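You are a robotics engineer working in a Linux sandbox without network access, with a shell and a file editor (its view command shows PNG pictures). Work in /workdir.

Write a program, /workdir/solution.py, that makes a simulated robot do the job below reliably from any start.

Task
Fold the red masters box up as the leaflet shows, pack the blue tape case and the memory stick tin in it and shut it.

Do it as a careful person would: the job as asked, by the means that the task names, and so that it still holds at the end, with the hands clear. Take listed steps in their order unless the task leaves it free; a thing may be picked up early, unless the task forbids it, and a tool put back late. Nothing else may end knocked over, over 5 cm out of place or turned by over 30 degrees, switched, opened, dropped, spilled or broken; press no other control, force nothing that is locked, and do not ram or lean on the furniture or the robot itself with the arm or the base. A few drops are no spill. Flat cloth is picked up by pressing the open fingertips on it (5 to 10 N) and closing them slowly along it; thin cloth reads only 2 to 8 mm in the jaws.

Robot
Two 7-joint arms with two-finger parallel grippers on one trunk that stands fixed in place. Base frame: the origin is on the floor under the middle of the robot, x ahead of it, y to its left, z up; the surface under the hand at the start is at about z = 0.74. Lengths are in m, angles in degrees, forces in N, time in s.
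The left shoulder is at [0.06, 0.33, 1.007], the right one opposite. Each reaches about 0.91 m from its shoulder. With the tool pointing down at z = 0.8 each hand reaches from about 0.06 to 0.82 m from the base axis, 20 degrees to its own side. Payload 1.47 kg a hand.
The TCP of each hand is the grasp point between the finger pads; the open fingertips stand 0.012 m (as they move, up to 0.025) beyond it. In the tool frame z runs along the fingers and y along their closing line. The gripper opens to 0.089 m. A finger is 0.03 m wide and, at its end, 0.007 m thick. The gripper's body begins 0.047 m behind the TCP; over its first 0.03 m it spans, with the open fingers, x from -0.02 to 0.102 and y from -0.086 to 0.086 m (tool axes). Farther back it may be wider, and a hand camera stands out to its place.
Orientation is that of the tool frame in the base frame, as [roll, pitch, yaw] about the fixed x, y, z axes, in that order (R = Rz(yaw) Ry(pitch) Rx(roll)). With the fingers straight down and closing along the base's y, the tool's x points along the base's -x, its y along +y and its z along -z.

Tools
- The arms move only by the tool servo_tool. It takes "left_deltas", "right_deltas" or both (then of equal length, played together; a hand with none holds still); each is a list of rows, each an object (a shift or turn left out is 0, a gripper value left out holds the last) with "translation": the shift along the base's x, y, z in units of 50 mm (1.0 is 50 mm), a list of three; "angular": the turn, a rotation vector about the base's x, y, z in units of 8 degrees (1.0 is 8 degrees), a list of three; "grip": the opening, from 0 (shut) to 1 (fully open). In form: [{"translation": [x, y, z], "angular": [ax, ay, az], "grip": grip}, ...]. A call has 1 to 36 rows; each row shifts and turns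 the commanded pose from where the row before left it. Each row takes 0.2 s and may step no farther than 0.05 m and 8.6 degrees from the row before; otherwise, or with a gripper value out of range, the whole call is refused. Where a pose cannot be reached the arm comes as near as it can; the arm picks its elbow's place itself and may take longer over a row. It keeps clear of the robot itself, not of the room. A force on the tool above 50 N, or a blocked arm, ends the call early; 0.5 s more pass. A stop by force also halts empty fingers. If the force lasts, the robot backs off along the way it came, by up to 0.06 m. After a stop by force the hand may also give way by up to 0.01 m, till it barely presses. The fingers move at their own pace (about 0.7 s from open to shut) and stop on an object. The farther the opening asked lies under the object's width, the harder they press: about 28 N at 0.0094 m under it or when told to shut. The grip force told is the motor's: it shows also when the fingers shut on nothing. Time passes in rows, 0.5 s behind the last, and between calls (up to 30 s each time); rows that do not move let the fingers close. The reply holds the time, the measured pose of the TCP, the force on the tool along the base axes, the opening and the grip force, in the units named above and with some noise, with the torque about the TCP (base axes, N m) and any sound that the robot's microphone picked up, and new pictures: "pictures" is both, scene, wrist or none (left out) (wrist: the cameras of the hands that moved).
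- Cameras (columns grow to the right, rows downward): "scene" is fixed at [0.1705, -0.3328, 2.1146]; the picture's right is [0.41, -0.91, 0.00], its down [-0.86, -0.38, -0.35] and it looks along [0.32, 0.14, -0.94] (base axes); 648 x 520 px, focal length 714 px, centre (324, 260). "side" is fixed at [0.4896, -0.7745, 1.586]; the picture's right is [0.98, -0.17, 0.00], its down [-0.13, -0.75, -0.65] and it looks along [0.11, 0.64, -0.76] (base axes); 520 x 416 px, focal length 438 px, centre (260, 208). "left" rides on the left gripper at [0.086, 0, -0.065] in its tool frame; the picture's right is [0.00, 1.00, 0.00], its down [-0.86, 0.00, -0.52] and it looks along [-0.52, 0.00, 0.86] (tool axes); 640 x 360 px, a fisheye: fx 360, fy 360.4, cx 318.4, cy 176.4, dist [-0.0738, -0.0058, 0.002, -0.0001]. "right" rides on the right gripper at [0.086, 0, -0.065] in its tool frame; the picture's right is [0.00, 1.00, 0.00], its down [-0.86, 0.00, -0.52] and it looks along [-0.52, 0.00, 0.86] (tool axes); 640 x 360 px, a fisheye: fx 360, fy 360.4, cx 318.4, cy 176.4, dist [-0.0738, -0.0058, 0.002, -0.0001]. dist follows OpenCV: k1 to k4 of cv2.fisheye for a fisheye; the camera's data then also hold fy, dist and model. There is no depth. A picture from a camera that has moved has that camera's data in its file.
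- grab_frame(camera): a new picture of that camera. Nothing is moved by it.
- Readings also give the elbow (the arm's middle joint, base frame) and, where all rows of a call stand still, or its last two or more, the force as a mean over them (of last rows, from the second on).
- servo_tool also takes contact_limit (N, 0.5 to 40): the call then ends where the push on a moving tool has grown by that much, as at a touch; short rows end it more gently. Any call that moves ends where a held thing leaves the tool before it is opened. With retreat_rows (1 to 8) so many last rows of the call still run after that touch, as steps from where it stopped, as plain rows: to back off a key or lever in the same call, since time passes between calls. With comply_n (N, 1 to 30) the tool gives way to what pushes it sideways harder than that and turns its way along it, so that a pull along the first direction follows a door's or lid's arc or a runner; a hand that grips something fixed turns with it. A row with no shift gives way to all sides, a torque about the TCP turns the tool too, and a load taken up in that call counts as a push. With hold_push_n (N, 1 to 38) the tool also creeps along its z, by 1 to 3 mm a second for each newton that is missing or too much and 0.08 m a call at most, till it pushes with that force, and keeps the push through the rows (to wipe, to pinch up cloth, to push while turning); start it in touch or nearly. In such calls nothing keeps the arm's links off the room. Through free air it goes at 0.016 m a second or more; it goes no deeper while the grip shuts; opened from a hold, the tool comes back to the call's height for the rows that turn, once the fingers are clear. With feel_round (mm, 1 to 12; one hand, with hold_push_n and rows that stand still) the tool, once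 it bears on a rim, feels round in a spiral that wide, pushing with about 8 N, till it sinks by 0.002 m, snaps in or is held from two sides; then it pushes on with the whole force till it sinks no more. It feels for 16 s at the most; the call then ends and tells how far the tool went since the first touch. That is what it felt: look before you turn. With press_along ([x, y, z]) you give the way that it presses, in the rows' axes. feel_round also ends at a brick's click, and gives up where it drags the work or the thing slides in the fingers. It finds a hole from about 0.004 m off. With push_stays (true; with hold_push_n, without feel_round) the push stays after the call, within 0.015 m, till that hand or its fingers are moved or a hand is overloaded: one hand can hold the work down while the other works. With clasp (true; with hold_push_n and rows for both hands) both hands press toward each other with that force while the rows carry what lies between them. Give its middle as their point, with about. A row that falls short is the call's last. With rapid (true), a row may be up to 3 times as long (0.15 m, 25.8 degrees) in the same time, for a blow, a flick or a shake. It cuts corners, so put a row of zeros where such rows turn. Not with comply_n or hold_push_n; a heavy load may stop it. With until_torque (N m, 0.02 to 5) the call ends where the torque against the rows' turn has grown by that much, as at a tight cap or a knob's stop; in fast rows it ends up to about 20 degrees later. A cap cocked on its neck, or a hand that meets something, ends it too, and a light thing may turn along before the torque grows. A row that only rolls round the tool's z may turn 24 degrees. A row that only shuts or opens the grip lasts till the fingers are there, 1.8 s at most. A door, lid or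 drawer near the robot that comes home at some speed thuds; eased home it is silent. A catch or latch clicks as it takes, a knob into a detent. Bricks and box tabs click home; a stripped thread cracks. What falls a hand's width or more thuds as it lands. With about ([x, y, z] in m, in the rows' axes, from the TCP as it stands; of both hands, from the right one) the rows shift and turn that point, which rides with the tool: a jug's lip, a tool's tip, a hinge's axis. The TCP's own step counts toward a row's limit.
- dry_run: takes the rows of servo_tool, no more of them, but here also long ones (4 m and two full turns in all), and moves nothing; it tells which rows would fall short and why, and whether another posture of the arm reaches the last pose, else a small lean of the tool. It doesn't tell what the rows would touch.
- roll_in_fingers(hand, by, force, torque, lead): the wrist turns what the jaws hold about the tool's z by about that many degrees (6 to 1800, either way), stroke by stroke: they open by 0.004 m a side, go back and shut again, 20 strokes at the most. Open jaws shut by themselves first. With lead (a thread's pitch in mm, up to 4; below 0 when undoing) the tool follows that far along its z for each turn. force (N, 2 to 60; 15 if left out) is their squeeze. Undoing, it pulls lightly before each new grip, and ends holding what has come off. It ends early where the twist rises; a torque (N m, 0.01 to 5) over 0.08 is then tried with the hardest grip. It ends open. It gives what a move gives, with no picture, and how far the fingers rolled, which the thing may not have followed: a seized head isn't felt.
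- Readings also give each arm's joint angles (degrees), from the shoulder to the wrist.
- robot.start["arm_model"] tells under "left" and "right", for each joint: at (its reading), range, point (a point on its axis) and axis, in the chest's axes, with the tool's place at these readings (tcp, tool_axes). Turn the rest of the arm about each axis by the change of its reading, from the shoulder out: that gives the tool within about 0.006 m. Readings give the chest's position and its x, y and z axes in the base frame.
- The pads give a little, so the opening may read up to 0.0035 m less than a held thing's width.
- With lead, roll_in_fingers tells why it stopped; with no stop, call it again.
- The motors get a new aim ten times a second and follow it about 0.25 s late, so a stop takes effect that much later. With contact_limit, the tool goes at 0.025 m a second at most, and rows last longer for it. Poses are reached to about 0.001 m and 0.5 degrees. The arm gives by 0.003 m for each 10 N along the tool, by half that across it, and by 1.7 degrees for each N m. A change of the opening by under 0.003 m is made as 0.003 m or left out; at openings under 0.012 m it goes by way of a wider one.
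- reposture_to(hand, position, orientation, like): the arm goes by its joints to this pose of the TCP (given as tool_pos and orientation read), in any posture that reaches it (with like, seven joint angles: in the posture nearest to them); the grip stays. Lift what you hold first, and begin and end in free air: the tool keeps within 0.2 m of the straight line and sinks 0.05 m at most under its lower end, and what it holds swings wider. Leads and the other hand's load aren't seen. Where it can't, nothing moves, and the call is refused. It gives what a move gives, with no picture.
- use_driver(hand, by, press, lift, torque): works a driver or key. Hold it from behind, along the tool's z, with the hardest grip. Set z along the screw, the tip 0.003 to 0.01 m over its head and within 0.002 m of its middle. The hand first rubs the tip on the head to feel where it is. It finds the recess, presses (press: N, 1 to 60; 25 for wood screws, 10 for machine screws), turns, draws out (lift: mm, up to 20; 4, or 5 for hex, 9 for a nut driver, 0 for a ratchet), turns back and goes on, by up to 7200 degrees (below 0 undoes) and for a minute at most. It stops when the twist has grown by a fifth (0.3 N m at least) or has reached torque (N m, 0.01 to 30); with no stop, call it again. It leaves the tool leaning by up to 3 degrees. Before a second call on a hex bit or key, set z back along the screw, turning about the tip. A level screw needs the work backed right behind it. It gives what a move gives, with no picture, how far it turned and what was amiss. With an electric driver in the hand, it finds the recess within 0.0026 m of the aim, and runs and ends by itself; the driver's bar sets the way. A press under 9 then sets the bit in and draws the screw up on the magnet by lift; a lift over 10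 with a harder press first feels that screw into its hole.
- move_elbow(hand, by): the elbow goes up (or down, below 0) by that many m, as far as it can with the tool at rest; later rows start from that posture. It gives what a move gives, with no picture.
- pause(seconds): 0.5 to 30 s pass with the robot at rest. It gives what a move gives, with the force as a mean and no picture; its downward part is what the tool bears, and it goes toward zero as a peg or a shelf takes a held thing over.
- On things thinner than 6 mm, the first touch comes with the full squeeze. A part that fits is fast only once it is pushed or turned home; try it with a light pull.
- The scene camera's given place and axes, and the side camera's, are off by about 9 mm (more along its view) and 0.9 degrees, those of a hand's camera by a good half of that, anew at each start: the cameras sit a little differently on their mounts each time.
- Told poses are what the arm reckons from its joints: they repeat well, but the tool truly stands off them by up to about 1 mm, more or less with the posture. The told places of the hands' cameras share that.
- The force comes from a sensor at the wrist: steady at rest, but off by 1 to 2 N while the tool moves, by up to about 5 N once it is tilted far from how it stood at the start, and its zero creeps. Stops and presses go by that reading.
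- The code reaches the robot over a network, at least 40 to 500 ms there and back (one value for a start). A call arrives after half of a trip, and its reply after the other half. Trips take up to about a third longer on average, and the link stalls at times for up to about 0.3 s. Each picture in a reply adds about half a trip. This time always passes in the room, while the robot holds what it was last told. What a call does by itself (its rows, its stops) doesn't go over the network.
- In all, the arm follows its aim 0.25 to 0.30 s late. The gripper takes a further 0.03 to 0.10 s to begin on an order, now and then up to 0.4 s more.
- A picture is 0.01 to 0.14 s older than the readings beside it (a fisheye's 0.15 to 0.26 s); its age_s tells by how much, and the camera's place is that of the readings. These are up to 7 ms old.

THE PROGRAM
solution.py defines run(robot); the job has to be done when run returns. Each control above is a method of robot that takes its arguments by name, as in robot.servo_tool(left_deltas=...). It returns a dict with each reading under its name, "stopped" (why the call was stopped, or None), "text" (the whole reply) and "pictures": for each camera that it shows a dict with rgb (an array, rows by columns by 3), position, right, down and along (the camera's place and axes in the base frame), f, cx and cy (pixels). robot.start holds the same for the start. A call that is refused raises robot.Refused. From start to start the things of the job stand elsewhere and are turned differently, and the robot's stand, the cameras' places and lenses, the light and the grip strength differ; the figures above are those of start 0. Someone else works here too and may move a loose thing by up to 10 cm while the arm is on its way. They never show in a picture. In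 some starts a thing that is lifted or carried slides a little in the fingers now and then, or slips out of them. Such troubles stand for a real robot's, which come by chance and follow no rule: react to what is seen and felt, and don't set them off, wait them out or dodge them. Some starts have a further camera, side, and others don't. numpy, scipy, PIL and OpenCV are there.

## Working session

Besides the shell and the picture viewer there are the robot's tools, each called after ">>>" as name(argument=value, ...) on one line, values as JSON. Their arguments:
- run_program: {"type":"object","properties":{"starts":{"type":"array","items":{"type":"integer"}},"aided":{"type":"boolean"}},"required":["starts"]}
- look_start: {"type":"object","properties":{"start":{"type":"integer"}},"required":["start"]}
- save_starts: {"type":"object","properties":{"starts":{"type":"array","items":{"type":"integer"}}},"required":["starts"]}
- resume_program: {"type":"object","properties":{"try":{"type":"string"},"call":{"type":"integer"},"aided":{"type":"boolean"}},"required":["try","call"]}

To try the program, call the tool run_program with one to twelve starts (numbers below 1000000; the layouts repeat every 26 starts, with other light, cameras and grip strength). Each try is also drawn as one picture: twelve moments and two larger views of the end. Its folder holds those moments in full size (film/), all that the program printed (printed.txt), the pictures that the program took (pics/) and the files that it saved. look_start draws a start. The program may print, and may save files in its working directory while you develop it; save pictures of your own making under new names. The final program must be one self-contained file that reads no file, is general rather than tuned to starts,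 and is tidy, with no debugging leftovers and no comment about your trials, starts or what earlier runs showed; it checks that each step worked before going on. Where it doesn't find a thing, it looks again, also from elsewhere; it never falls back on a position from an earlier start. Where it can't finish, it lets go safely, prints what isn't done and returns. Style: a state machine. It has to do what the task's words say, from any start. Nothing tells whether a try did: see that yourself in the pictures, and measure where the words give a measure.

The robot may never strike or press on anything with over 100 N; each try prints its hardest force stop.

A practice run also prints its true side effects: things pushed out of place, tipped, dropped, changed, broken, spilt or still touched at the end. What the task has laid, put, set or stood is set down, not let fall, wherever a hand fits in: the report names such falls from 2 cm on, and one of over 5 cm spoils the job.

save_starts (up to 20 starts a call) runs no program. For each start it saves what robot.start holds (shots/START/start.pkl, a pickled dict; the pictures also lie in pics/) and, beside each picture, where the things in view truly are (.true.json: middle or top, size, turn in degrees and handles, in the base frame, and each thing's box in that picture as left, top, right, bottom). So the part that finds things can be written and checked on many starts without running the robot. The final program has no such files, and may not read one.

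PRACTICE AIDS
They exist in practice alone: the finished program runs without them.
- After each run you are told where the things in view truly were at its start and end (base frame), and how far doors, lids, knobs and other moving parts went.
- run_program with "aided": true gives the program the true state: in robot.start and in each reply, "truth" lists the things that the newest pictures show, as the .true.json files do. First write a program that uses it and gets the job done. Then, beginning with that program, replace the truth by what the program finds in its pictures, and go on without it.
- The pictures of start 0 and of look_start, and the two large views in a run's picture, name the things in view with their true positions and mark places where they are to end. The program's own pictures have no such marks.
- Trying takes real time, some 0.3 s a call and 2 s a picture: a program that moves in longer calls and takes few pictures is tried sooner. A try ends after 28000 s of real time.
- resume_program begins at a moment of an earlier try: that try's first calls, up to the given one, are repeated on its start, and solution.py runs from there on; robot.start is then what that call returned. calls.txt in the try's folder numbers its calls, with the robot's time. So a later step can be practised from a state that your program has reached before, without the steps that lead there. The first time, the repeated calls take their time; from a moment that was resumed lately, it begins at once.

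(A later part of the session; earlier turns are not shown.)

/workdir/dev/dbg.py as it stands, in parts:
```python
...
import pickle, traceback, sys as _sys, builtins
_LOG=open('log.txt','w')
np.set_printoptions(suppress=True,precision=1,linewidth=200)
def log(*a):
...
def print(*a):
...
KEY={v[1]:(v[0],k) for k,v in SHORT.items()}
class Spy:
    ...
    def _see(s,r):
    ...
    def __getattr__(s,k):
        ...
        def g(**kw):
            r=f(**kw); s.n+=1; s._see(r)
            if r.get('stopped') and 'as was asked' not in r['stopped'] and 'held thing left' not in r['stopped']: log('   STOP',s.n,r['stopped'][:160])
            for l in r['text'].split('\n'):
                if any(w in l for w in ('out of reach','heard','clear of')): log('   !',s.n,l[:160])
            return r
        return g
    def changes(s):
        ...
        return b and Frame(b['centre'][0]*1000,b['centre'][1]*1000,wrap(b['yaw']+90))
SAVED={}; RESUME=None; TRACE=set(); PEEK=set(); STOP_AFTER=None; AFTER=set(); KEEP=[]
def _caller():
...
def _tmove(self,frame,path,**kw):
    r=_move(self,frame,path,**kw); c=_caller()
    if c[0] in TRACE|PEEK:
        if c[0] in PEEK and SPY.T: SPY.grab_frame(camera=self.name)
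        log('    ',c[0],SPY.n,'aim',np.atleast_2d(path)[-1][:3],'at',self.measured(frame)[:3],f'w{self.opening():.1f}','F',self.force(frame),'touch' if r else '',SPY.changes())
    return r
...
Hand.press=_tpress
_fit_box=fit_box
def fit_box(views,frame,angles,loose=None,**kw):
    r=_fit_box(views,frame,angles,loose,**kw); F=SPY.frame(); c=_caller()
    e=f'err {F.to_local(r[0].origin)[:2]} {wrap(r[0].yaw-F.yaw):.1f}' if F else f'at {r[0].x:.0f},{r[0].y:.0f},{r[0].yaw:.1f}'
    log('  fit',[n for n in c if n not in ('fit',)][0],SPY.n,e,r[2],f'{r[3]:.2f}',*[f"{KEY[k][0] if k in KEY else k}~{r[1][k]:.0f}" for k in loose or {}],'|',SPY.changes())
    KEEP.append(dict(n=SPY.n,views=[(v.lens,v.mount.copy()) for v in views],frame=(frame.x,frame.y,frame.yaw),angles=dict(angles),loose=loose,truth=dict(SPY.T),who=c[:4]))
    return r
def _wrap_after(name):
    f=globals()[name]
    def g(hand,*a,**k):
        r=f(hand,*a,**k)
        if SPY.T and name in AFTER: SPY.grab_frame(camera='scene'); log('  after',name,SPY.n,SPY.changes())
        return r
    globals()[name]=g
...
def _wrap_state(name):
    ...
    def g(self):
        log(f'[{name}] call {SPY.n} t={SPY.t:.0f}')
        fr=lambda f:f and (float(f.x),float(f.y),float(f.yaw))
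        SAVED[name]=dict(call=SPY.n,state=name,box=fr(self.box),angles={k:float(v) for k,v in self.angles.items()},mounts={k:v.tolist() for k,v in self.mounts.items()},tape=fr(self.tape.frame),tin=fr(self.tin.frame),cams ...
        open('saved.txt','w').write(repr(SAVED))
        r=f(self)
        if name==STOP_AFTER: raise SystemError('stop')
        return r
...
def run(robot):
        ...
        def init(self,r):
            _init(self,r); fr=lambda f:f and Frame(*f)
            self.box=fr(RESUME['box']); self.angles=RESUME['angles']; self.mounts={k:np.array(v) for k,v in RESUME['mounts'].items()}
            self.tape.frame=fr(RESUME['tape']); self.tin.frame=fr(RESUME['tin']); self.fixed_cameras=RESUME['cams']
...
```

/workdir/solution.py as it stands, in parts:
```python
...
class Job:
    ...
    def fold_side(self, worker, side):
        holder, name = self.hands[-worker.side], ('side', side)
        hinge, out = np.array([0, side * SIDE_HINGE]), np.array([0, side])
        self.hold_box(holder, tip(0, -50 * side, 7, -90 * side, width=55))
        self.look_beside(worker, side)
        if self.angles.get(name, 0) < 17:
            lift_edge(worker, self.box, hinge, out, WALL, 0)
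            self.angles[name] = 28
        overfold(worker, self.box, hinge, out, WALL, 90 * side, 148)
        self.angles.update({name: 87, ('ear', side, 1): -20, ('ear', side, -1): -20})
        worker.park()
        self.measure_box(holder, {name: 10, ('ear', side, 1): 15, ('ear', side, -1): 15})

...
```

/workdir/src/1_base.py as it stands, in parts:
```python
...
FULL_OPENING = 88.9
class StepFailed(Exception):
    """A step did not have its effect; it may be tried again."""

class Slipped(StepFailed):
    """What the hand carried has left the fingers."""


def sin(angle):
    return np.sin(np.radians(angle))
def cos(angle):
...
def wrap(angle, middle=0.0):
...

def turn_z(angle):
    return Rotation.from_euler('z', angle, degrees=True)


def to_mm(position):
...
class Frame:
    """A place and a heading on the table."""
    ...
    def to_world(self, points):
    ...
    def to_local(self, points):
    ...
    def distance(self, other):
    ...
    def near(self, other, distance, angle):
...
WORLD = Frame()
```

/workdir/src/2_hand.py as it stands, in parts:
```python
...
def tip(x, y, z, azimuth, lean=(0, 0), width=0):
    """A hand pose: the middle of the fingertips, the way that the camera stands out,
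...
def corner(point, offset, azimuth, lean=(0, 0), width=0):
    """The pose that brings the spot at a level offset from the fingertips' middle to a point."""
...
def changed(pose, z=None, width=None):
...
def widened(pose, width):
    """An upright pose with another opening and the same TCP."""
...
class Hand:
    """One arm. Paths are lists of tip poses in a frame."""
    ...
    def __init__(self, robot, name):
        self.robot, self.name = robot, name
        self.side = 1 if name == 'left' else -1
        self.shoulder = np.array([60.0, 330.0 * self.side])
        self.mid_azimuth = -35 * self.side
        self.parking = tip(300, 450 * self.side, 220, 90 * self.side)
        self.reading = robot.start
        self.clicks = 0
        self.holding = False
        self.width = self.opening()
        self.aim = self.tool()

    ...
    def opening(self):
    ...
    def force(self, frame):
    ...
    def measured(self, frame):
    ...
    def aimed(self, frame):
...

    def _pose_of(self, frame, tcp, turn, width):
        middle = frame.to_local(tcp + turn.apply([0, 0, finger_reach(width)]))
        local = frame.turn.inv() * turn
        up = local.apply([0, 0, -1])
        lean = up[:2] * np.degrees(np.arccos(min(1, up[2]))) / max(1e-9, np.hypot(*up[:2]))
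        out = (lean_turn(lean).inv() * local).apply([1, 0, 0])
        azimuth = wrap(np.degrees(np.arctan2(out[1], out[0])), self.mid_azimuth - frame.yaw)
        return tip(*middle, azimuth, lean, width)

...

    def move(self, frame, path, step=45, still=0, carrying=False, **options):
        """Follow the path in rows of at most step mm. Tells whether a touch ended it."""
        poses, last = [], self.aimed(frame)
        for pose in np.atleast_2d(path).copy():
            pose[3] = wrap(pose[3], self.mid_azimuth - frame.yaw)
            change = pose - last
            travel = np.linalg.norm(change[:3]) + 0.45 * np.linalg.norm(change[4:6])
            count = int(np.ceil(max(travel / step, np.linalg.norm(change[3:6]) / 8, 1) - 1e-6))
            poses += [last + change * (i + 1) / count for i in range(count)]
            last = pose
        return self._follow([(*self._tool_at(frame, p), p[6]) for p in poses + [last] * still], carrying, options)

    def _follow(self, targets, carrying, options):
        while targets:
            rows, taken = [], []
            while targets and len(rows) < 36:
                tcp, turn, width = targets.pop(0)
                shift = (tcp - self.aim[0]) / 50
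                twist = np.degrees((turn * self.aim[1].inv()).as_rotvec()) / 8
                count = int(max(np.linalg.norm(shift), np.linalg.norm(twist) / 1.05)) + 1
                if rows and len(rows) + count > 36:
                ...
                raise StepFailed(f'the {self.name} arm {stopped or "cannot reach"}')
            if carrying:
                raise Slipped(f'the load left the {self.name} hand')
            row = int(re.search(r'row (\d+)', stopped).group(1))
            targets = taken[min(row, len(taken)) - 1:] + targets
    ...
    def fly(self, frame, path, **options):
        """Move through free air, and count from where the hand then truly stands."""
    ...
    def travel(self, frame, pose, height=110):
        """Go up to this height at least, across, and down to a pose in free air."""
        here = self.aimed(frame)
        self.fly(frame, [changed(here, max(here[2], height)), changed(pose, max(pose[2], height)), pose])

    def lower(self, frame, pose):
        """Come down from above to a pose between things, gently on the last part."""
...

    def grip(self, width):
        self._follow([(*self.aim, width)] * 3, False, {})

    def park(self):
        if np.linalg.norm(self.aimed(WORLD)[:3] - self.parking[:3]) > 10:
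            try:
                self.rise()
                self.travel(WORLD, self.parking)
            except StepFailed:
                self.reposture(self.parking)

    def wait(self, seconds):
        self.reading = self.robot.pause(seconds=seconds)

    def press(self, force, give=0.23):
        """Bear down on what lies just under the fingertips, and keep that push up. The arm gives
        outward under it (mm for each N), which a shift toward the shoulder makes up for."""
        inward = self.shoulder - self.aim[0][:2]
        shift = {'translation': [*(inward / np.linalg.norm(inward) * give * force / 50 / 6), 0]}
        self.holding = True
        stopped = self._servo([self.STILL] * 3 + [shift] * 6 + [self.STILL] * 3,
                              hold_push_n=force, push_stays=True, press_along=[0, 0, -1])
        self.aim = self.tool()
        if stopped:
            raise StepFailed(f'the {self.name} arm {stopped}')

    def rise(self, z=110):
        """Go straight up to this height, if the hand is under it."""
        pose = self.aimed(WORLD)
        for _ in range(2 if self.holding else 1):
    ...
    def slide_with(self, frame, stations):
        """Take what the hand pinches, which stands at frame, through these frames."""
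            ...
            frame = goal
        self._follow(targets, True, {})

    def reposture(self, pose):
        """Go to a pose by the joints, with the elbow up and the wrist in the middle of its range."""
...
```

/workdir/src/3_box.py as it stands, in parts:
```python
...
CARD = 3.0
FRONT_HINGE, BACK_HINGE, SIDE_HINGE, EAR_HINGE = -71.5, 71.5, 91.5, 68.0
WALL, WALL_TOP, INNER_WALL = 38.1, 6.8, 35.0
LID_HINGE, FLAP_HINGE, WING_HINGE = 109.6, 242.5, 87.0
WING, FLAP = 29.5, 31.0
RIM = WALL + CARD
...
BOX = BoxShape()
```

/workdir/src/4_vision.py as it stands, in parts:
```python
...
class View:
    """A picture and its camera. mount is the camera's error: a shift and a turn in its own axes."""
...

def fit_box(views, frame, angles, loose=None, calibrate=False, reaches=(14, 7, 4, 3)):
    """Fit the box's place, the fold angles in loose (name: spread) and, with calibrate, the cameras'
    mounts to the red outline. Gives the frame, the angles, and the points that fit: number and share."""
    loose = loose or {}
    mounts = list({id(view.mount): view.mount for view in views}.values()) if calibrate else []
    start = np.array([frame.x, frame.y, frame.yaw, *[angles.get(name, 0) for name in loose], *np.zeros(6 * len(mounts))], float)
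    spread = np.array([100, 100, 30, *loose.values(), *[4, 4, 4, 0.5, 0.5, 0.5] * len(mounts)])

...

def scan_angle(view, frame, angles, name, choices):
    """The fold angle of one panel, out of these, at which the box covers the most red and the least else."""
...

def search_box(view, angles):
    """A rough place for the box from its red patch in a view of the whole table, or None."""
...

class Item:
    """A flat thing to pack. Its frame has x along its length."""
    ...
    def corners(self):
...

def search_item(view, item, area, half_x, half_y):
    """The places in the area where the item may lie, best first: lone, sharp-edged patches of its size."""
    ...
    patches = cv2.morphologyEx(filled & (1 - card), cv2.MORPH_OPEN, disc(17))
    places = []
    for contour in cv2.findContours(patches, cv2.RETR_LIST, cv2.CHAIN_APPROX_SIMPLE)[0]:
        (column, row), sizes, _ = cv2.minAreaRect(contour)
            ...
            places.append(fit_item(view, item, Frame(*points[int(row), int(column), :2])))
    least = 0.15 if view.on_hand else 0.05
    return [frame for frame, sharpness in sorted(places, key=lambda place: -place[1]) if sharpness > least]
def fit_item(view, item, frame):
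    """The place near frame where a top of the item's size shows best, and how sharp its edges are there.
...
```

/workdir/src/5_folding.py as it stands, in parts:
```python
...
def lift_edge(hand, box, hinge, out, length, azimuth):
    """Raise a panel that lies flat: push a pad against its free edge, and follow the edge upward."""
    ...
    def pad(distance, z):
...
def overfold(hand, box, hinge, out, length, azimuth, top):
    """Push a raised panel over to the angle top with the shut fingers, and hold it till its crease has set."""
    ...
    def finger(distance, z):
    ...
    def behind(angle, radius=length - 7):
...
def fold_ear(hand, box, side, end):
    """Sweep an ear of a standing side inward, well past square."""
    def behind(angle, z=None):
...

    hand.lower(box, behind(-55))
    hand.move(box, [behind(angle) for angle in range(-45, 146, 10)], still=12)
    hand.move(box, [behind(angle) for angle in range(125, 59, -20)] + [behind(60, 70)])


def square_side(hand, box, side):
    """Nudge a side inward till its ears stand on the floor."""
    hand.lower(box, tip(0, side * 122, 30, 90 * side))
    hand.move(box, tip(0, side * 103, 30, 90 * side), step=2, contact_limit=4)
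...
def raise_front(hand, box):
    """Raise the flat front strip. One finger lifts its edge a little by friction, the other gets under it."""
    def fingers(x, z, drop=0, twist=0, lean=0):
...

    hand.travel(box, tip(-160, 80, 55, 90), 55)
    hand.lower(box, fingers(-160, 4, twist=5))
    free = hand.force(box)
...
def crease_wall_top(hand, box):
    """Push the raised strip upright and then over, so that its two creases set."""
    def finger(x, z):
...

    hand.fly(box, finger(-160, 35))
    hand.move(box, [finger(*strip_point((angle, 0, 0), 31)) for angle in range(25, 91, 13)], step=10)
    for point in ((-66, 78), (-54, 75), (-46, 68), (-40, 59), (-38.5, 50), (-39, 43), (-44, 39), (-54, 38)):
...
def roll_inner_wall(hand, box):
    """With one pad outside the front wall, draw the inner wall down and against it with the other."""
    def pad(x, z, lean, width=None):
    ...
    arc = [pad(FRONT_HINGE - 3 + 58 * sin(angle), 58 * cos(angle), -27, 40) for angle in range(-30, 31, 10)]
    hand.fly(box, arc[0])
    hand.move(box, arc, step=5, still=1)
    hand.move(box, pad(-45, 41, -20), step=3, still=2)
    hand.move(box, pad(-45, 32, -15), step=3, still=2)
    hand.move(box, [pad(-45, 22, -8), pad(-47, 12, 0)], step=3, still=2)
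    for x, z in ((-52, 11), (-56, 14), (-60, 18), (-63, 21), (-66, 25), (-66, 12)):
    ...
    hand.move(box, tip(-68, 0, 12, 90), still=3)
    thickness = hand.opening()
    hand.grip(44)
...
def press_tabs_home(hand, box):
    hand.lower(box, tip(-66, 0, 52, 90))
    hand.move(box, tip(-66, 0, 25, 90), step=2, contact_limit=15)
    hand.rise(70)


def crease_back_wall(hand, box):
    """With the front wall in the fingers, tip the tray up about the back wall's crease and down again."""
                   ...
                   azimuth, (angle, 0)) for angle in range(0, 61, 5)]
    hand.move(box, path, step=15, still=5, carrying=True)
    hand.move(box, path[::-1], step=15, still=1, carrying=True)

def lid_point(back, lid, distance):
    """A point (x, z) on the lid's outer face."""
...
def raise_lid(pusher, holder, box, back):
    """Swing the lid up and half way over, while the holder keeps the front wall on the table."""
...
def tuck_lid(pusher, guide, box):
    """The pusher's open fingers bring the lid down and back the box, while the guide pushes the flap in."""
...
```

```bash
cd /workdir; cp -r src src_v1
cat > src/6_job.py <<'E'


# ---------------------------------------------------------------- the job

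SIDES_PLACE, LID_PLACE = Frame(500, 140, 0), Frame(510, -30, 90)
TAPE_ASIDE, TIN_ASIDE = Frame(520, 440, 0), Frame(500, -330, 90)
TABLE = Frame(510, 0)
WINGS = (('wing', 1), ('wing', -1))


def side_stages(side):
    return [{('side', side): angle, ('ear', side, 1): ear, ('ear', side, -1): ear}
            for angle, ear in ((0, 0), (28, 0), (60, 0), (87, -15))]


FRONT_STAGES = [dict(zip(('front', 'wall top', 'inner'), angles))
                for angles in ((0, 0, 0), (22, 0, 0), (44, 1, 1), (52, 56, 15), (89, 85, 95))]
LID_STAGES = [{'back': back, 'lid': lid} for back, lid in ((20, 0), (50, 25), (52, 55), (85, 55), (88, 75), (88, 93))]


class Job:
    """What is known of the things, and one method for each state. A state looks, and answers True
    if its goal is met. If not, it acts, and is then entered again."""

    def __init__(self, robot):
        self.robot = robot
        self.left, self.right = Hand(robot, 'left'), Hand(robot, 'right')
        self.hands = {1: self.left, -1: self.right}
        self.fixed_cameras = [name for name in ('scene', 'side') if name in robot.start['pictures']]
        self.mounts = {name: np.zeros(6) for name in ('left', 'right', 'scene', 'side')}
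        self.tape, self.tin = Item('tape case', (80, 57, 16), True), Item('tin', (94, 44, 17), False)
        self.box, self.angles = None, dict.fromkeys(BOX.panels, 0)
        self.tabs_pressed = False

    # looking

    def view(self, camera):
        return View(self.robot.grab_frame(camera=camera)['pictures'][camera], self.mounts[camera])

    def view_from(self, hand, frame, x, y, z, azimuth):
        hand.travel(frame, tip(*hand.nearest_in_reach(frame, x, y), z, azimuth, width=FULL_OPENING))
        return self.view(hand.name)

    def find_box(self):
        """Search the whole table for the box."""
        self.let_go()
        for camera in self.fixed_cameras:
            view = self.view(camera)
            frame = search_box(view, self.angles)
            if frame:
                frame, _, count, _ = fit_box([view], frame, self.angles)
                if count > 60:
                    self.box = frame
                    return
        raise StepFailed('the box is not to be seen')

    def fit(self, view, loose=(), stages=(), least=0.8, reaches=(14, 7, 4, 3)):
        """Fit the box to a view. From each list of stages (fold angles) the one that fits best is taken."""
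        frame, angles = self.box, self.angles
        for options in stages or [[{}]]:
            fits = [fit_box([view], frame, {**angles, **option}, loose, reaches=reaches) for option in options]
            frame, angles, count, share = max(fits, key=lambda fit: fit[3])
        if count < 40 or share < least:
            raise StepFailed('the box does not look as expected')
        self.box, self.angles = frame, angles

    def overview(self, hand):
        """A view along the box from the end that is nearer to the robot, with the other hand out of the way."""
        self.hands[-hand.side].park()
        if cos(self.box.yaw) < -0.5:
            return self.view_from(hand, self.box, 90, 0, 190, 0)
        return self.view_from(hand, self.box, -50, 0, 190, 180)

    def measure_box(self, hand, loose=(), stages=()):
        """Measure the box, and search for it anew if it has been moved."""
        try:
            self.fit(self.overview(hand), loose, stages)
        except StepFailed:
            self.find_box()
            self.fit(self.overview(hand), loose, stages, reaches=(40, 20, 10, 5, 3))

    def guesses(self, item):
        if item.frame:
            yield item.frame
        self.let_go()
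        for camera in self.fixed_cameras:
            yield from search_item(self.view(camera), item, TABLE, 230, 560)[:3]
        yield from (Frame(490, y) for y in (400, 270, 140, 10, -120, -250, -380))

    def find_item(self, item):
        """Look where the item was, then where the fixed cameras show its like, then all along the table."""
        for guess in self.guesses(item):
            hand = self.hands[1 if guess.y > 0 else -1]
            self.hands[-hand.side].park()
            view = self.view_from(hand, WORLD, min(guess.x, 560), guess.y + 15 * hand.side, 150, 90 * hand.side)
            places = search_item(view, item, guess, 200, 160, also=[guess])
            if places:
                item.frame = places[0]
                return hand
        raise StepFailed(f'the {item.name} is not to be seen')

    # handling the items

    def floor_under(self, frame):
        x, y, _ = np.abs(self.box.to_local(frame.origin))
        return CARD * (x < BACK_HINGE and y < SIDE_HINGE)

    def pick(self, hand, item):
        """Grip the item across its width, looking at it again from just above."""
        for _ in range(5):
            pose = tip(item.frame.x, item.frame.y, 3 + self.floor_under(item.frame),
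                       either_way(item.frame.yaw, 50 * hand.side), width=item.width)
            hand.travel(WORLD, changed(pose, 55, item.width + 28))
            frame, sharpness = fit_item(self.view(hand.name), item, item.frame)
            if sharpness < SHARP:
                hand = self.find_item(item)
                continue
            still, item.frame = frame.distance(item.frame) < 6, frame
            if still:
                pose[:2] = frame.x, frame.y
                hand.lower(WORLD, widened(pose, item.width + 28))
                hand.take(item.width - 7, item.width - 1)
                return hand
        raise StepFailed(f'the {item.name} does not lie still')

    def carry(self, hand, item, stations):
        """Take the item through the stations (frame, height), set it down at the last one and let go."""
        start = hand.aimed(WORLD)
        ground = start[2] - self.floor_under(item.frame)
        path = [tip(frame.x, frame.y, ground + height, either_way(frame.yaw, 50 * hand.side), width=hand.width)
                for frame, height in stations]
        try:
            hand.move(WORLD, changed(start, path[0][2]), step=12)
            hand.move(WORLD, path, step=25)
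            hand.check_load()
        finally:
            item.frame = Frame(*hand.measured(WORLD)[[0, 1, 3]])
        hand.set_down()

    def put_aside(self, hand, item, goal):
        self.carry(self.pick(hand, item), item, [(goal, 12)])

    def is_packed(self, item):
        x, y, _ = self.box.to_local(item.corners()).T
        return -54 < x.min() and x.max() < 69 and np.abs(y).max() < 83

    def pack(self, item, y):
        """Lay the item in the tray at y. From beyond the lid it goes round the lid's far side."""
        def at(x, y, yaw):
            return Frame(*self.box.to_world([x, y, 0])[:2], self.box.yaw + yaw)

        self.bring_box(self.right, LID_PLACE, ['back'])
        hand = self.find_item(item)
        place = self.box.to_local(item.frame.origin)
        if self.is_packed(item) and abs(place[1] - y) < 12:
            return True
        over = RIM + 6
        stations = [(at(8, y, 0), over)]
        if place[0] > 130:
            stations[:0] = [(at(min(place[0], 370), -155, -90), 12), (at(110, -155, -90), 12), (at(100, -155, -90), over)]
        self.carry(self.pick(hand, item), item, stations)

    # handling the box

    def hold_box(self, holder, pose, worker, viewpoint):
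        """Press the box on the table with one hand, and measure it again with the other."""
        holder.lower(self.box, pose)
        holder.press(35)
        expected = self.box
        self.fit(self.view_from(worker, self.box, *viewpoint), least=0.5)
        if not self.box.near(expected, 12, 4):
            raise StepFailed('the box has moved')

    def hold_for_side(self, worker, side):
        self.hold_box(self.hands[-worker.side], tip(0, -40 * side, 11, -90 * side, (0, -16 * side), 50),
                      worker, (30, 130 * side, 170, 90 * side))

    def pinch(self, hand, pose, thickness):
        hand.lower(self.box, widened(pose, 36))
        hand.take(0, thickness)

    def bring_box(self, hand, goal, loose=(), stages=()):
        """Measure the box and, if it is not at the goal, slide it there by a standing side."""
        for _ in range(4):
            self.measure_box(hand, loose, stages)
            if self.box.near(goal, 15, 6):
                return
            side = 1 if self.angles['side', 1] > 70 else -1
            self.box = start = Frame(self.box.x, self.box.y, wrap(self.box.yaw, 120))
            reversed_ = start.yaw - goal.yaw > 100
            self.right.park()
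            self.pinch(self.left, tip(0, side * 92, 14, -180 * reversed_), CARD)
            self.left.slide_with(start, [Frame(500, 80, start.yaw), Frame(500, 80, 0)] * reversed_ + [goal])
            self.box = goal
            self.left.release()
        raise StepFailed('the box does not follow the hand')

    def fold_side(self, worker, side, place=None):
        holder, name = self.hands[-worker.side], ('side', side)
        hinge, out = np.array([0, side * SIDE_HINGE]), np.array([0, side])
        if place:
            self.bring_box(holder, place, [name], [side_stages(side)])
        else:
            self.measure_box(holder, [name], [side_stages(side)])
        if self.angles[name] > 81:
            return True
        self.hold_for_side(worker, side)
        if self.angles[name] < 17:
            lift_edge(worker, self.box, hinge, out, WALL, either_way(self.box.yaw, 0) - self.box.yaw)
        overfold(worker, self.box, hinge, out, WALL, 90 * side, 148 if self.angles[name] < 70 else 154)

    def fold_ears(self, side):
        worker, holder = self.hands[side], self.hands[-side]
        self.bring_box(holder, SIDES_PLACE, [('side', side)])
        ends = [end for end in (-1, 1) if self.angles['ear', side, end] < 70]
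        if not ends:
            return True
        self.hold_for_side(worker, side)
        for end in ends:
            fold_ear(worker, self.box, side, end)
            self.angles['ear', side, end] = 83
        square_side(worker, self.box, side)

    # the states

    def survey(self):
        """Find the blank, and learn from its outline how the hands' cameras sit on their mounts."""
        for hand in self.hands.values():
            hand.reposture(hand.parking)
            hand.fly(WORLD, hand.parking)
            self.mounts[hand.name][:] = 0
        self.find_box()
        middle, views = Frame(*self.box.to_world([60, 0, 0])[:2]), []
        for hand in (self.right, self.left):
            for x, y, azimuth in ((-50, 110, 90), (-160, 20, 185), (-110, -30, 250))[:2 + (hand is self.left)]:
                views.append(self.view_from(hand, middle, x, y * hand.side, 200, azimuth * hand.side))
            hand.park()
        self.box = fit_box(views, self.box, self.angles, reaches=(40, 20, 10))[0]
        self.box, _, count, share = fit_box(views, self.box, self.angles, calibrate=True)
        return count > 400 and share > 0.7

    def clear_tape_away(self):
        hand = self.find_item(self.tape)
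        if self.tape.frame.distance(TAPE_ASIDE) < 25:
            return True
        self.put_aside(hand, self.tape, TAPE_ASIDE)

    def clear_tin_away(self):
        hand = self.find_item(self.tin)
        if self.tin.corners()[:, 1].max() < -255:
            return True
        self.put_aside(hand, self.tin, TIN_ASIDE)

    def fold_first_side(self):
        return self.fold_side(self.left, 1 if cos(self.box.yaw) > 0 else -1)

    def fold_right_side(self):
        return self.angles['side', -1] > 81 or self.fold_side(self.right, -1, SIDES_PLACE)

    def fold_left_side(self):
        return self.angles['side', 1] > 81 or self.fold_side(self.left, 1, SIDES_PLACE)

    def fold_right_ears(self):
        return self.fold_ears(-1)

    def fold_left_ears(self):
        return self.fold_ears(1)

    def fold_front(self):
        worker, viewpoint = self.right, (-130, 0, 150, 180)
        self.bring_box(worker, LID_PLACE, stages=[FRONT_STAGES])
        if self.angles['inner'] > 80 and self.tabs_pressed:
            return True
        self.view_from(worker, self.box, *viewpoint)
        self.hold_box(self.left, tip(35, 0, 12, 0, (20, 0), 30), worker, viewpoint)
        if self.angles['front'] < 15:
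            raise_front(worker, self.box)
            self.fit(self.view_from(worker, self.box, *viewpoint), stages=[FRONT_STAGES[:3]], least=0.5)
            if self.angles['front'] < 15:
                raise StepFailed('the front wall has not risen')
        if self.angles['wall top'] < 30:
            crease_wall_top(worker, self.box)
        if self.angles['inner'] < 80:
            roll_inner_wall(worker, self.box)
        press_tabs_home(worker, self.box)
        self.tabs_pressed = True

    def fold_back_wall(self):
        self.bring_box(self.right, LID_PLACE, ['back'], [[{'back': 0}, {'back': 20}]])
        if self.angles['back'] > 14:
            return True
        self.pinch(self.right, tip(-68, 30, 18, -90), 8.5)
        crease_back_wall(self.right, self.box)
        self.right.release()

    def fold_wings_and_flap(self):
        holder, worker = self.right, self.left
        stages = [[{name: angle} for angle in (0, 27, 60, 85)] for name in (*WINGS, 'flap')]
        self.bring_box(holder, LID_PLACE, ['back'], stages)
        self.fit(self.view_from(holder, self.box, 185, 0, 190, 180), ['back', *WINGS, 'flap'], stages)
        wings = [wing for wing in WINGS if self.angles[wing] < 85]
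        if not wings and self.angles['flap'] > 62:
            return True
        flatten_lid(holder, self.box, self.angles['back'])
        view = self.view_from(worker, self.box, 260, 0, 170, 0)
        box, _, _, share = fit_box([view], self.box, {**self.angles, 'floor': self.angles['back']}, ['floor', 'back'])
        if share < 0.5 or not box.near(self.box, 15, 4):
            raise StepFailed('the box has moved')
        for wing in wings:
            hinge, out = np.array([190, wing[1] * WING_HINGE]), np.array([0, wing[1]])
            worker.travel(box, tip(300, wing[1] * 110, 70, 0), 70)
            if self.angles[wing] < 17:
                lift_edge(worker, box, hinge, out, WING, 0)
            overfold(worker, box, hinge, out, WING, 0, 160 if self.angles[wing] < 70 else 167)
            worker.travel(box, tip(300, wing[1] * 110, 70, 0), 70)
        hinge, out = np.array([FLAP_HINGE, 0]), np.array([1, 0])
        if self.angles['flap'] < 17:
            lift_edge(worker, box, hinge, out, FLAP, -90)
        if self.angles['flap'] <= 62:
            overfold(worker, box, hinge, out, FLAP, 0, 130 if self.angles['flap'] < 50 else 136)
        worker.park()
        holder.rise()

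    def pack_tape(self):
        return self.pack(self.tape, 36)

    def pack_tin(self):
        return self.pack(self.tin, -40)

    def shut_lid(self):
        self.measure_box(self.right, ['back', 'lid'], [LID_STAGES])
        back, lid = self.angles['back'], self.angles['lid']
        if back + lid > 174:
            return True
        raise_lid(self.left, self.right, self.box, back)
        tuck_lid(self.left, self.right, self.box)

    def let_go(self, height=110):
        """Set down what is held and take both hands away, the one that holds the box down last."""
        for hand in sorted(self.hands.values(), key=lambda hand: hand.holding):
            try:
                hand.set_down()
                hand.park(height)
            except (StepFailed, self.robot.Refused) as trouble:
                print(f'letting go: {trouble}')


STATES = ('survey', 'clear_tape_away', 'clear_tin_away', 'fold_first_side', 'fold_right_side', 'fold_left_side',
          'fold_right_ears', 'fold_left_ears', 'fold_front', 'fold_back_wall', 'fold_wings_and_flap',
          'pack_tape', 'pack_tin', 'shut_lid')
MOST_VISITS = 6


def run(robot):
    job, state, visits = Job(robot), 0, 0
    while state < len(STATES) and visits < MOST_VISITS:
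        try:
            done = getattr(job, STATES[state])()
        except (StepFailed, robot.Refused) as trouble:
            print(f'{STATES[state]}: {trouble}')
            job.let_go(190)
            done = False
        state, visits = (state + 1, 0) if done else (state, visits + 1)
    job.let_go(190)
    if state < len(STATES):
        print('Not done:', ', '.join(STATES[state:]).replace('_', ' '))
    else:
        print('The box is folded, packed and shut.')
E
python3 - <<'E'
import re
def sub(f,a,b,n=1):
    s=open(f).read(); assert s.count(a)>=1,(f,a); open(f,'w').write(s.replace(a,b) if n==0 else s.replace(a,b,n))
sub('src/1_base.py','''class Slipped(StepFailed):
    """What the hand carried has left the fingers."""


''','')
sub('src/1_base.py','''def turn_z(angle):''','''def either_way(angle, wanted):
    """This direction or the opposite one, whichever is nearer to the wanted one."""
    return angle + 180 * round((wanted - angle) / 180)


def turn_z(angle):''')
f='src/2_hand.py'
sub(f,"        self.holding = False\n        self.width = self.opening()","        self.holding = False\n        self.load = None\n        self.width = self.opening()")
sub(f,"    def _pose_of(",'''    def nearest_in_reach(self, frame, x, y):
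        offset = frame.to_world([x, y, 0])[:2] - self.shoulder
        return frame.to_local([*(self.shoulder + offset * min(1, 660 / np.linalg.norm(offset))), 0])[:2]

    def _pose_of(''')
sub(f,"still=0, carrying=False, **options","still=0, **options")
sub(f,"[last] * still], carrying, options)","[last] * still], **options)")
sub(f,"def _follow(self, targets, carrying, options):","def _follow(self, targets, **options):")
sub(f,'''            if carrying:
                raise Slipped(f'the load left the {self.name} hand')
''','''            self.check_load()
''')
sub(f,'''    def grip(self, width):
        self._follow([(*self.aim, width)] * 3, False, {})

    def park(self):
        if np.linalg.norm(self.aimed(WORLD)[:3] - self.parking[:3]) > 10:
            try:
                self.rise()
''','''    def grip(self, width):
        self._follow([(*self.aim, width)] * 3)

    def take(self, width, thickness):
        """Close to this width on a thing of this thickness."""
        self.grip(width)
        self.load = thickness
        self.check_load()

    def check_load(self):
        if self.load and abs(self.opening() - self.load) > 3.5:
            self.release()
            raise StepFailed(f'the {self.name} hand does not hold its load')

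    def release(self):
        width, self.load = max(36, self.opening() + 14), None
        self.grip(min(width, FULL_OPENING))

    def set_down(self):
        """Lower the load, if there is one, till it stands on something, and let go of it."""
        if self.load:
            self.move(WORLD, changed(self.aimed(WORLD), 0), contact_limit=5)
            self.release()

    def park(self, height=110):
        if np.linalg.norm(self.aimed(WORLD)[:3] - self.parking[:3]) > 10:
            try:
                self.rise(height)
''')
sub(f,"self._follow(targets, True, {})","self._follow(targets)")
f='src/4_vision.py'
sub(f,"def fit_box(views, frame, angles, loose=None,","def fit_box(views, frame, angles, loose=(),")
sub(f,"the fold angles in loose (name: spread) and,","the fold angles named in loose and,")
sub(f,"    loose = loose or {}\n","")
sub(f,"angles.get(name, 0) for name in loose]","angles[name] for name in loose]")
sub(f,"*loose.values(),","*[10] * len(loose),")
s=open(f).read(); a=s.index('def scan_angle'); b=s.index('def search_box'); open(f,'w').write(s[:a]+s[b:])
sub(f,"def search_item(view, item, area, half_x, half_y):","def search_item(view, item, area, half_x, half_y, also=()):")
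sub(f,"    places = []\n","    places = [fit_item(view, item, frame) for frame in also]\n")
sub(f,"least = 0.15 if view.on_hand else 0.05","least = SHARP if view.on_hand else SHARP / 3")
sub(f,"class Item:","SHARP = 0.15\n\n\nclass Item:")
f='src/5_folding.py'
sub(f,", carrying=True","",0)
sub(f,'''    hand.lower(box, behind(-55))
    hand.move(box, [behind(angle) for angle in range(-45, 146, 10)], still=12)
    hand.move(box, [behind(angle) for angle in range(125, 59, -20)] + [behind(60, 70)])
''','''    hand.lower(box, behind(-55))
    free = hand.force(box)
    hand.move(box, [behind(angle) for angle in range(-45, 146, 10)], still=12)
    resisted = np.linalg.norm(hand.force(box) - free)
    hand.move(box, [behind(angle) for angle in range(125, 59, -20)] + [behind(60, 70)])
    if resisted < 1.5:
        raise StepFailed('the ear got away from the finger')
''')
sub(f,"    hand.travel(box, tip(-160, 80, 55, 90), 55)\n","")
sub(f,"    hand.fly(box, finger(-160, 35))\n","    hand.travel(box, finger(-160, 35))\n")
sub(f,"    hand.fly(box, arc[0])\n","    hand.travel(box, arc[0], 70)\n")
s=open(f).read(); a=s.index("    hand.move(box, [pad(-45, 22, -8)"); b=s.index("    thickness = hand.opening()")
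open(f,'w').write(s[:a]+'''    hand.move(box, [pad(-45, 22, -8), pad(-46, 12, 0), pad(-46, 3, 0)], step=3, still=2)
    for z in (4, 4, 8, 12, 16, 20):
        hand.move(box, tip(min(-67, hand.opening() / 2 - 78) + (hand.opening() > 25) * 3, 0, z, 90), step=3, still=3)
        if hand.opening() < 10.5:
            break
'''+s[b:])
sub(f,'''    hand.lower(box, tip(-66, 0, 52, 90))
    hand.move(box, tip(-66, 0, 25, 90), step=2, contact_limit=15)
    hand.rise(70)
''','''    """Press on the front wall's top; over each tab as well, if they have not both clicked."""
    for y in (0, 50, -50):
        hand.travel(box, tip(-66, y, 52, 90), 60)
        hand.move(box, tip(-66, y, 20, 90), step=2, contact_limit=25)
        hand.rise(70)
        if hand.clicks >= 2:
            return
''')
sub(f,'''def lid_point(''','''def flatten_lid(hand, box, back):
    """Press the lid on the table and keep it there."""
    def on_lid(angle):
        return corner([BACK_HINGE + 88 * cos(angle), 0, 5 + 88 * sin(angle)], (-7, 0), -90, (-28, 0))

    hand.travel(box, on_lid(back + 15))
    hand.move(box, [on_lid(angle) for angle in np.linspace(back + 15, 0, 6)], step=6, still=2)
    hand.press(35, give=0)


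def lid_point(''')
f='dev/dbg.py'
sub(f,"            r=f(**kw); s.n+=1; s._see(r)\n","""            r=f(**kw); s.n+=1; s._see(r)
            if 'left_tool_pos' in r:
                c=[n for n in _caller() if n not in ('g','_servo','_follow','move','_tmove','fly','travel','_tpress')]
                _TR.write(f"{s.n} {s.t:.0f} {k[:5]} {'L' if 'left_deltas' in kw else 'R' if 'right_deltas' in kw else '-'} {c[1][:12]}/{c[0][:10]} "+' '.join(f"{h[0].upper()}{to_mm(r[h+'_tool_pos'])} F{np.array(r.get(h+'_mean force',r[h+'_wrist_force']))} w{r[h+'_opening']*1000:.1f}" for h in ('left','right'))+f" J{[[int(j) for j in r[h+'_joint angles']] for h in ('left','right')]}\\n"); _TR.flush()
""")
sub(f,"_LOG=open('log.txt','w')","_LOG=open('log.txt','w'); _TR=open('trace.txt','w')")
sub(f,"def fit_box(views,frame,angles,loose=None,**kw):","def fit_box(views,frame,angles,loose=(),**kw):")
s=open(f).read(); a=s.index("_fit_box=fit_box"); b=s.index("def _wrap_after")
open(f,'w').write(s[:a]+'''_fit_box=fit_box; _SH=[]
def _logfit(who,frame,angles,names,extra):
    F=SPY.frame()
    e=f'err {F.to_local(frame.origin)[:2]} {wrap(frame.yaw-F.yaw):.1f}' if F else f'at {frame.x:.0f},{frame.y:.0f},{frame.yaw:.1f}'
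    log('  fit',who,SPY.n,e,extra,*[f"{KEY[k][0] if k in KEY else k}~{angles[k]:.0f}" for k in names],'|',SPY.changes())
def fit_box(views,frame,angles,loose=(),**kw):
    r=_fit_box(views,frame,angles,loose,**kw); c=_caller()
    if 'fit' in c[:2]: _SH.append(f'{r[3]*100:.0f}')
    else: _logfit(c[0][:9],r[0],r[1],loose,f'{r[2]} {r[3]:.2f}')
    return r
_jfit=Job.fit
def _tfit(self,view,loose=(),stages=(),**kw):
    _SH.clear(); c=_caller()
    KEEP.append(dict(n=SPY.n,lens={**view.lens,'rgb':cv2.imencode('.png',np.asarray(view.lens['rgb'],np.uint8))[1]},mount=view.mount.copy(),frame=(self.box.x,self.box.y,self.box.yaw),angles=dict(self.angles),loose=loose,stages=stages,truth=dict(SPY.T),who=c[:4]))
    try: _jfit(self,view,loose,stages,**kw)
    finally: _logfit(c[0][:7],self.box,self.angles,list(dict.fromkeys([*loose,*[k for o in stages for k in o[0] if k[0]!='ear']])),'/'.join(_SH))
Job.fit=_tfit
_find=Job.find_item
def _tfind(self,item):
    h=_find(self,item); t=[t for n,t in SPY.T.items() if item.name in n]
    log('  item',item.name,SPY.n,f'{item.frame.x:.0f},{item.frame.y:.0f},{item.frame.yaw:.0f}',*[f"true {to_mm(t['centre'])} {t['yaw']:.0f} tilt {t['tilt']}" for t in t]); return h
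Job.find_item=_tfind
'''+s[b:])
sub(f,"        log(f'[{name}] call {SPY.n} t={SPY.t:.0f}')\n","        key=name+(str(VISITS[name]) if VISITS.get(name) else ''); VISITS[name]=VISITS.get(name,0)+1\n        log(f'[{key}] call {SPY.n} t={SPY.t:.0f}')\n        if VISITS[name]>MAXV: raise SystemError('stop')\n")
sub(f,"SAVED[name]=dict(","SAVED[key]=dict(pressed=self.tabs_pressed,")
sub(f,"SAVED={};","SAVED={}; VISITS={}; MAXV=9;")
sub(f,"if name==STOP_AFTER: raise","if name==STOP_AFTER and r: raise")
sub(f,"self.angles=RESUME['angles'];","self.angles.update(RESUME['angles']); self.tabs_pressed=RESUME.get('pressed',False);")
sub(f,"if c[0] in PEEK and SPY.T: SPY.grab_frame(camera=self.name)\n        log('    ',c[0]","if c[0] in PEEK and SPY.T: SPY.grab_frame(camera=self.name)\n        log('    ',c[0][:6]")
E
cat > dev/c.py <<'E'
AFTER={'raise_front','crease_wall_top','roll_inner_wall','press_tabs_home','raise_lid','tuck_lid'}; PEEK={'roll_inner_wall','tuck_lid','lower_lid'}; MAXV=3
E
./B dev/dbg.py dev/c.py; sed -n '/def roll_inner_wall/,/^def press/p' src/5_folding.py
```

```text
def roll_inner_wall(hand, box):
    """With one pad outside the front wall, draw the inner wall down and against it with the other."""
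    def pad(x, z, lean, width=None):
        width = width or (x + 75) / cos(lean)
        return corner([x, 0, z], (width / 2, 0), 90, (lean, 0), width)

    arc = [pad(FRONT_HINGE - 3 + 58 * sin(angle), 58 * cos(angle), -27, 40) for angle in range(-30, 31, 10)]
    hand.travel(box, arc[0], 70)
    hand.move(box, arc, step=5, still=1)
    hand.move(box, pad(-45, 41, -20), step=3, still=2)
    hand.move(box, pad(-45, 32, -15), step=3, still=2)
    hand.move(box, [pad(-45, 22, -8), pad(-46, 12, 0), pad(-46, 3, 0)], step=3, still=2)
    for z in (4, 4, 8, 12, 16, 20):
        hand.move(box, tip(min(-67, hand.opening() / 2 - 78) + (hand.opening() > 25) * 3, 0, z, 90), step=3, still=3)
        if hand.opening() < 10.5:
            break
    thickness = hand.opening()
    hand.grip(44)
    hand.rise(75)
    if thickness > 12:
        raise StepFailed('the inner wall did not come down')


def press_tabs_home(hand, box):
```

```bash
cd /workdir; cat > dev/ed.py <<'E'
def sub(f,a,b,n=1):
    f={'1':'src/1_base.py','2':'src/2_hand.py','3':'src/3_box.py','4':'src/4_vision.py','5':'src/5_folding.py','6':'src/6_job.py'}.get(f,f)
    s=open(f).read(); assert s.count(a)>=1,(f,a); open(f,'w').write(s.replace(a,b) if n==0 else s.replace(a,b,n))
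def cut(f,a,b,new):
    f={'1':'src/1_base.py','2':'src/2_hand.py','3':'src/3_box.py','4':'src/4_vision.py','5':'src/5_folding.py','6':'src/6_job.py'}.get(f,f)
    s=open(f).read(); i=s.index(a); j=s.index(b,i); open(f,'w').write(s[:i]+new+s[j:])
E
python3 - <<'E'
import sys; sys.path.insert(0,'dev')
from ed import *
cut('5',"    hand.move(box, [pad(-45, 22, -8)","    thickness = hand.opening()",'''    hand.move(box, [pad(-45, 22, -8), pad(-46, 12, 0), pad(-46, 4, 0)], step=3, still=2)
    for z in (6, 11, 16, 21):
        hand.move(box, tip(-68, 0, z, 90), step=2.5, still=4)
        if hand.opening() < 10.5:
            break
''')
sub('5','''    hand.move(box, path, step=15, still=5)
    hand.move(box, path[::-1], step=15, still=1)
''','''    try:
        hand.move(box, path, step=15, still=5)
    finally:
        hand.move(box, [pose for pose in path[::-1] if pose[4] < hand.aimed(box)[4] + 3], step=15, still=1)
''')
sub('2','''        here = self.aimed(frame)
        self.fly(frame, [changed(here''','''        if self.holding:
            self.rise()
        here = self.aimed(frame)
        self.fly(frame, [changed(here''')
sub('6','''        worker, viewpoint = self.right, (-130, 0, 150, 180)
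        self.bring_box(worker, LID_PLACE''','''        holder, worker, viewpoint = self.left, self.right, (-130, 0, 150, 180)
        self.bring_box(holder, LID_PLACE''')
sub('6','''        self.view_from(worker, self.box, *viewpoint)
        self.hold_box(self.left, ''','''        self.hold_box(holder, ''')
sub('6',"abs(place[1] - y) < 12","abs(place[1] - y) < 9")
sub('6',"places = search_item(view, item, guess, 200, 160, also=[guess])","places = search_item(view, item, Frame(guess.x, guess.y), 200, 160, item.frame if guess is item.frame else None)")
sub('4',"half_y, also=()):","half_y, expected=None):")
sub('4',"    places = [fit_item(view, item, frame) for frame in also]\n","    places = [fit_item(view, item, expected)] if expected else []\n")
sub('6','''            pose = tip(item.frame.x, item.frame.y, 3 + self.floor_under(item.frame),
                       either_way(item.frame.yaw, 50 * hand.side), width=item.width)
            hand.travel(WORLD, changed(pose, 55, item.width + 28))
''','''            floor = self.floor_under(item.frame)
            pose = tip(item.frame.x, item.frame.y, 3 + floor, either_way(item.frame.yaw, 50 * hand.side), width=item.width)
            width = item.width + (14 if floor else 28)
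            hand.travel(WORLD, changed(pose, 55, width))
''')
sub('6',"widened(pose, item.width + 28))","widened(pose, width))")
sub('6',"def measure_box(self, hand, loose=(), stages=()):","def measure_box(self, hand, loose=(), stages=(), least=0.8):")
sub('6',"self.fit(self.overview(hand), loose, stages)","self.fit(self.overview(hand), loose, stages, least)")
sub('6',"loose, stages, reaches=(40","loose, stages, least, reaches=(40")
sub('6',"['back', 'lid'], [LID_STAGES])","['back', 'lid'], [LID_STAGES], least=0.6)")
E
./B dev/dbg.py dev/c.py
```

```text
(no output)
```

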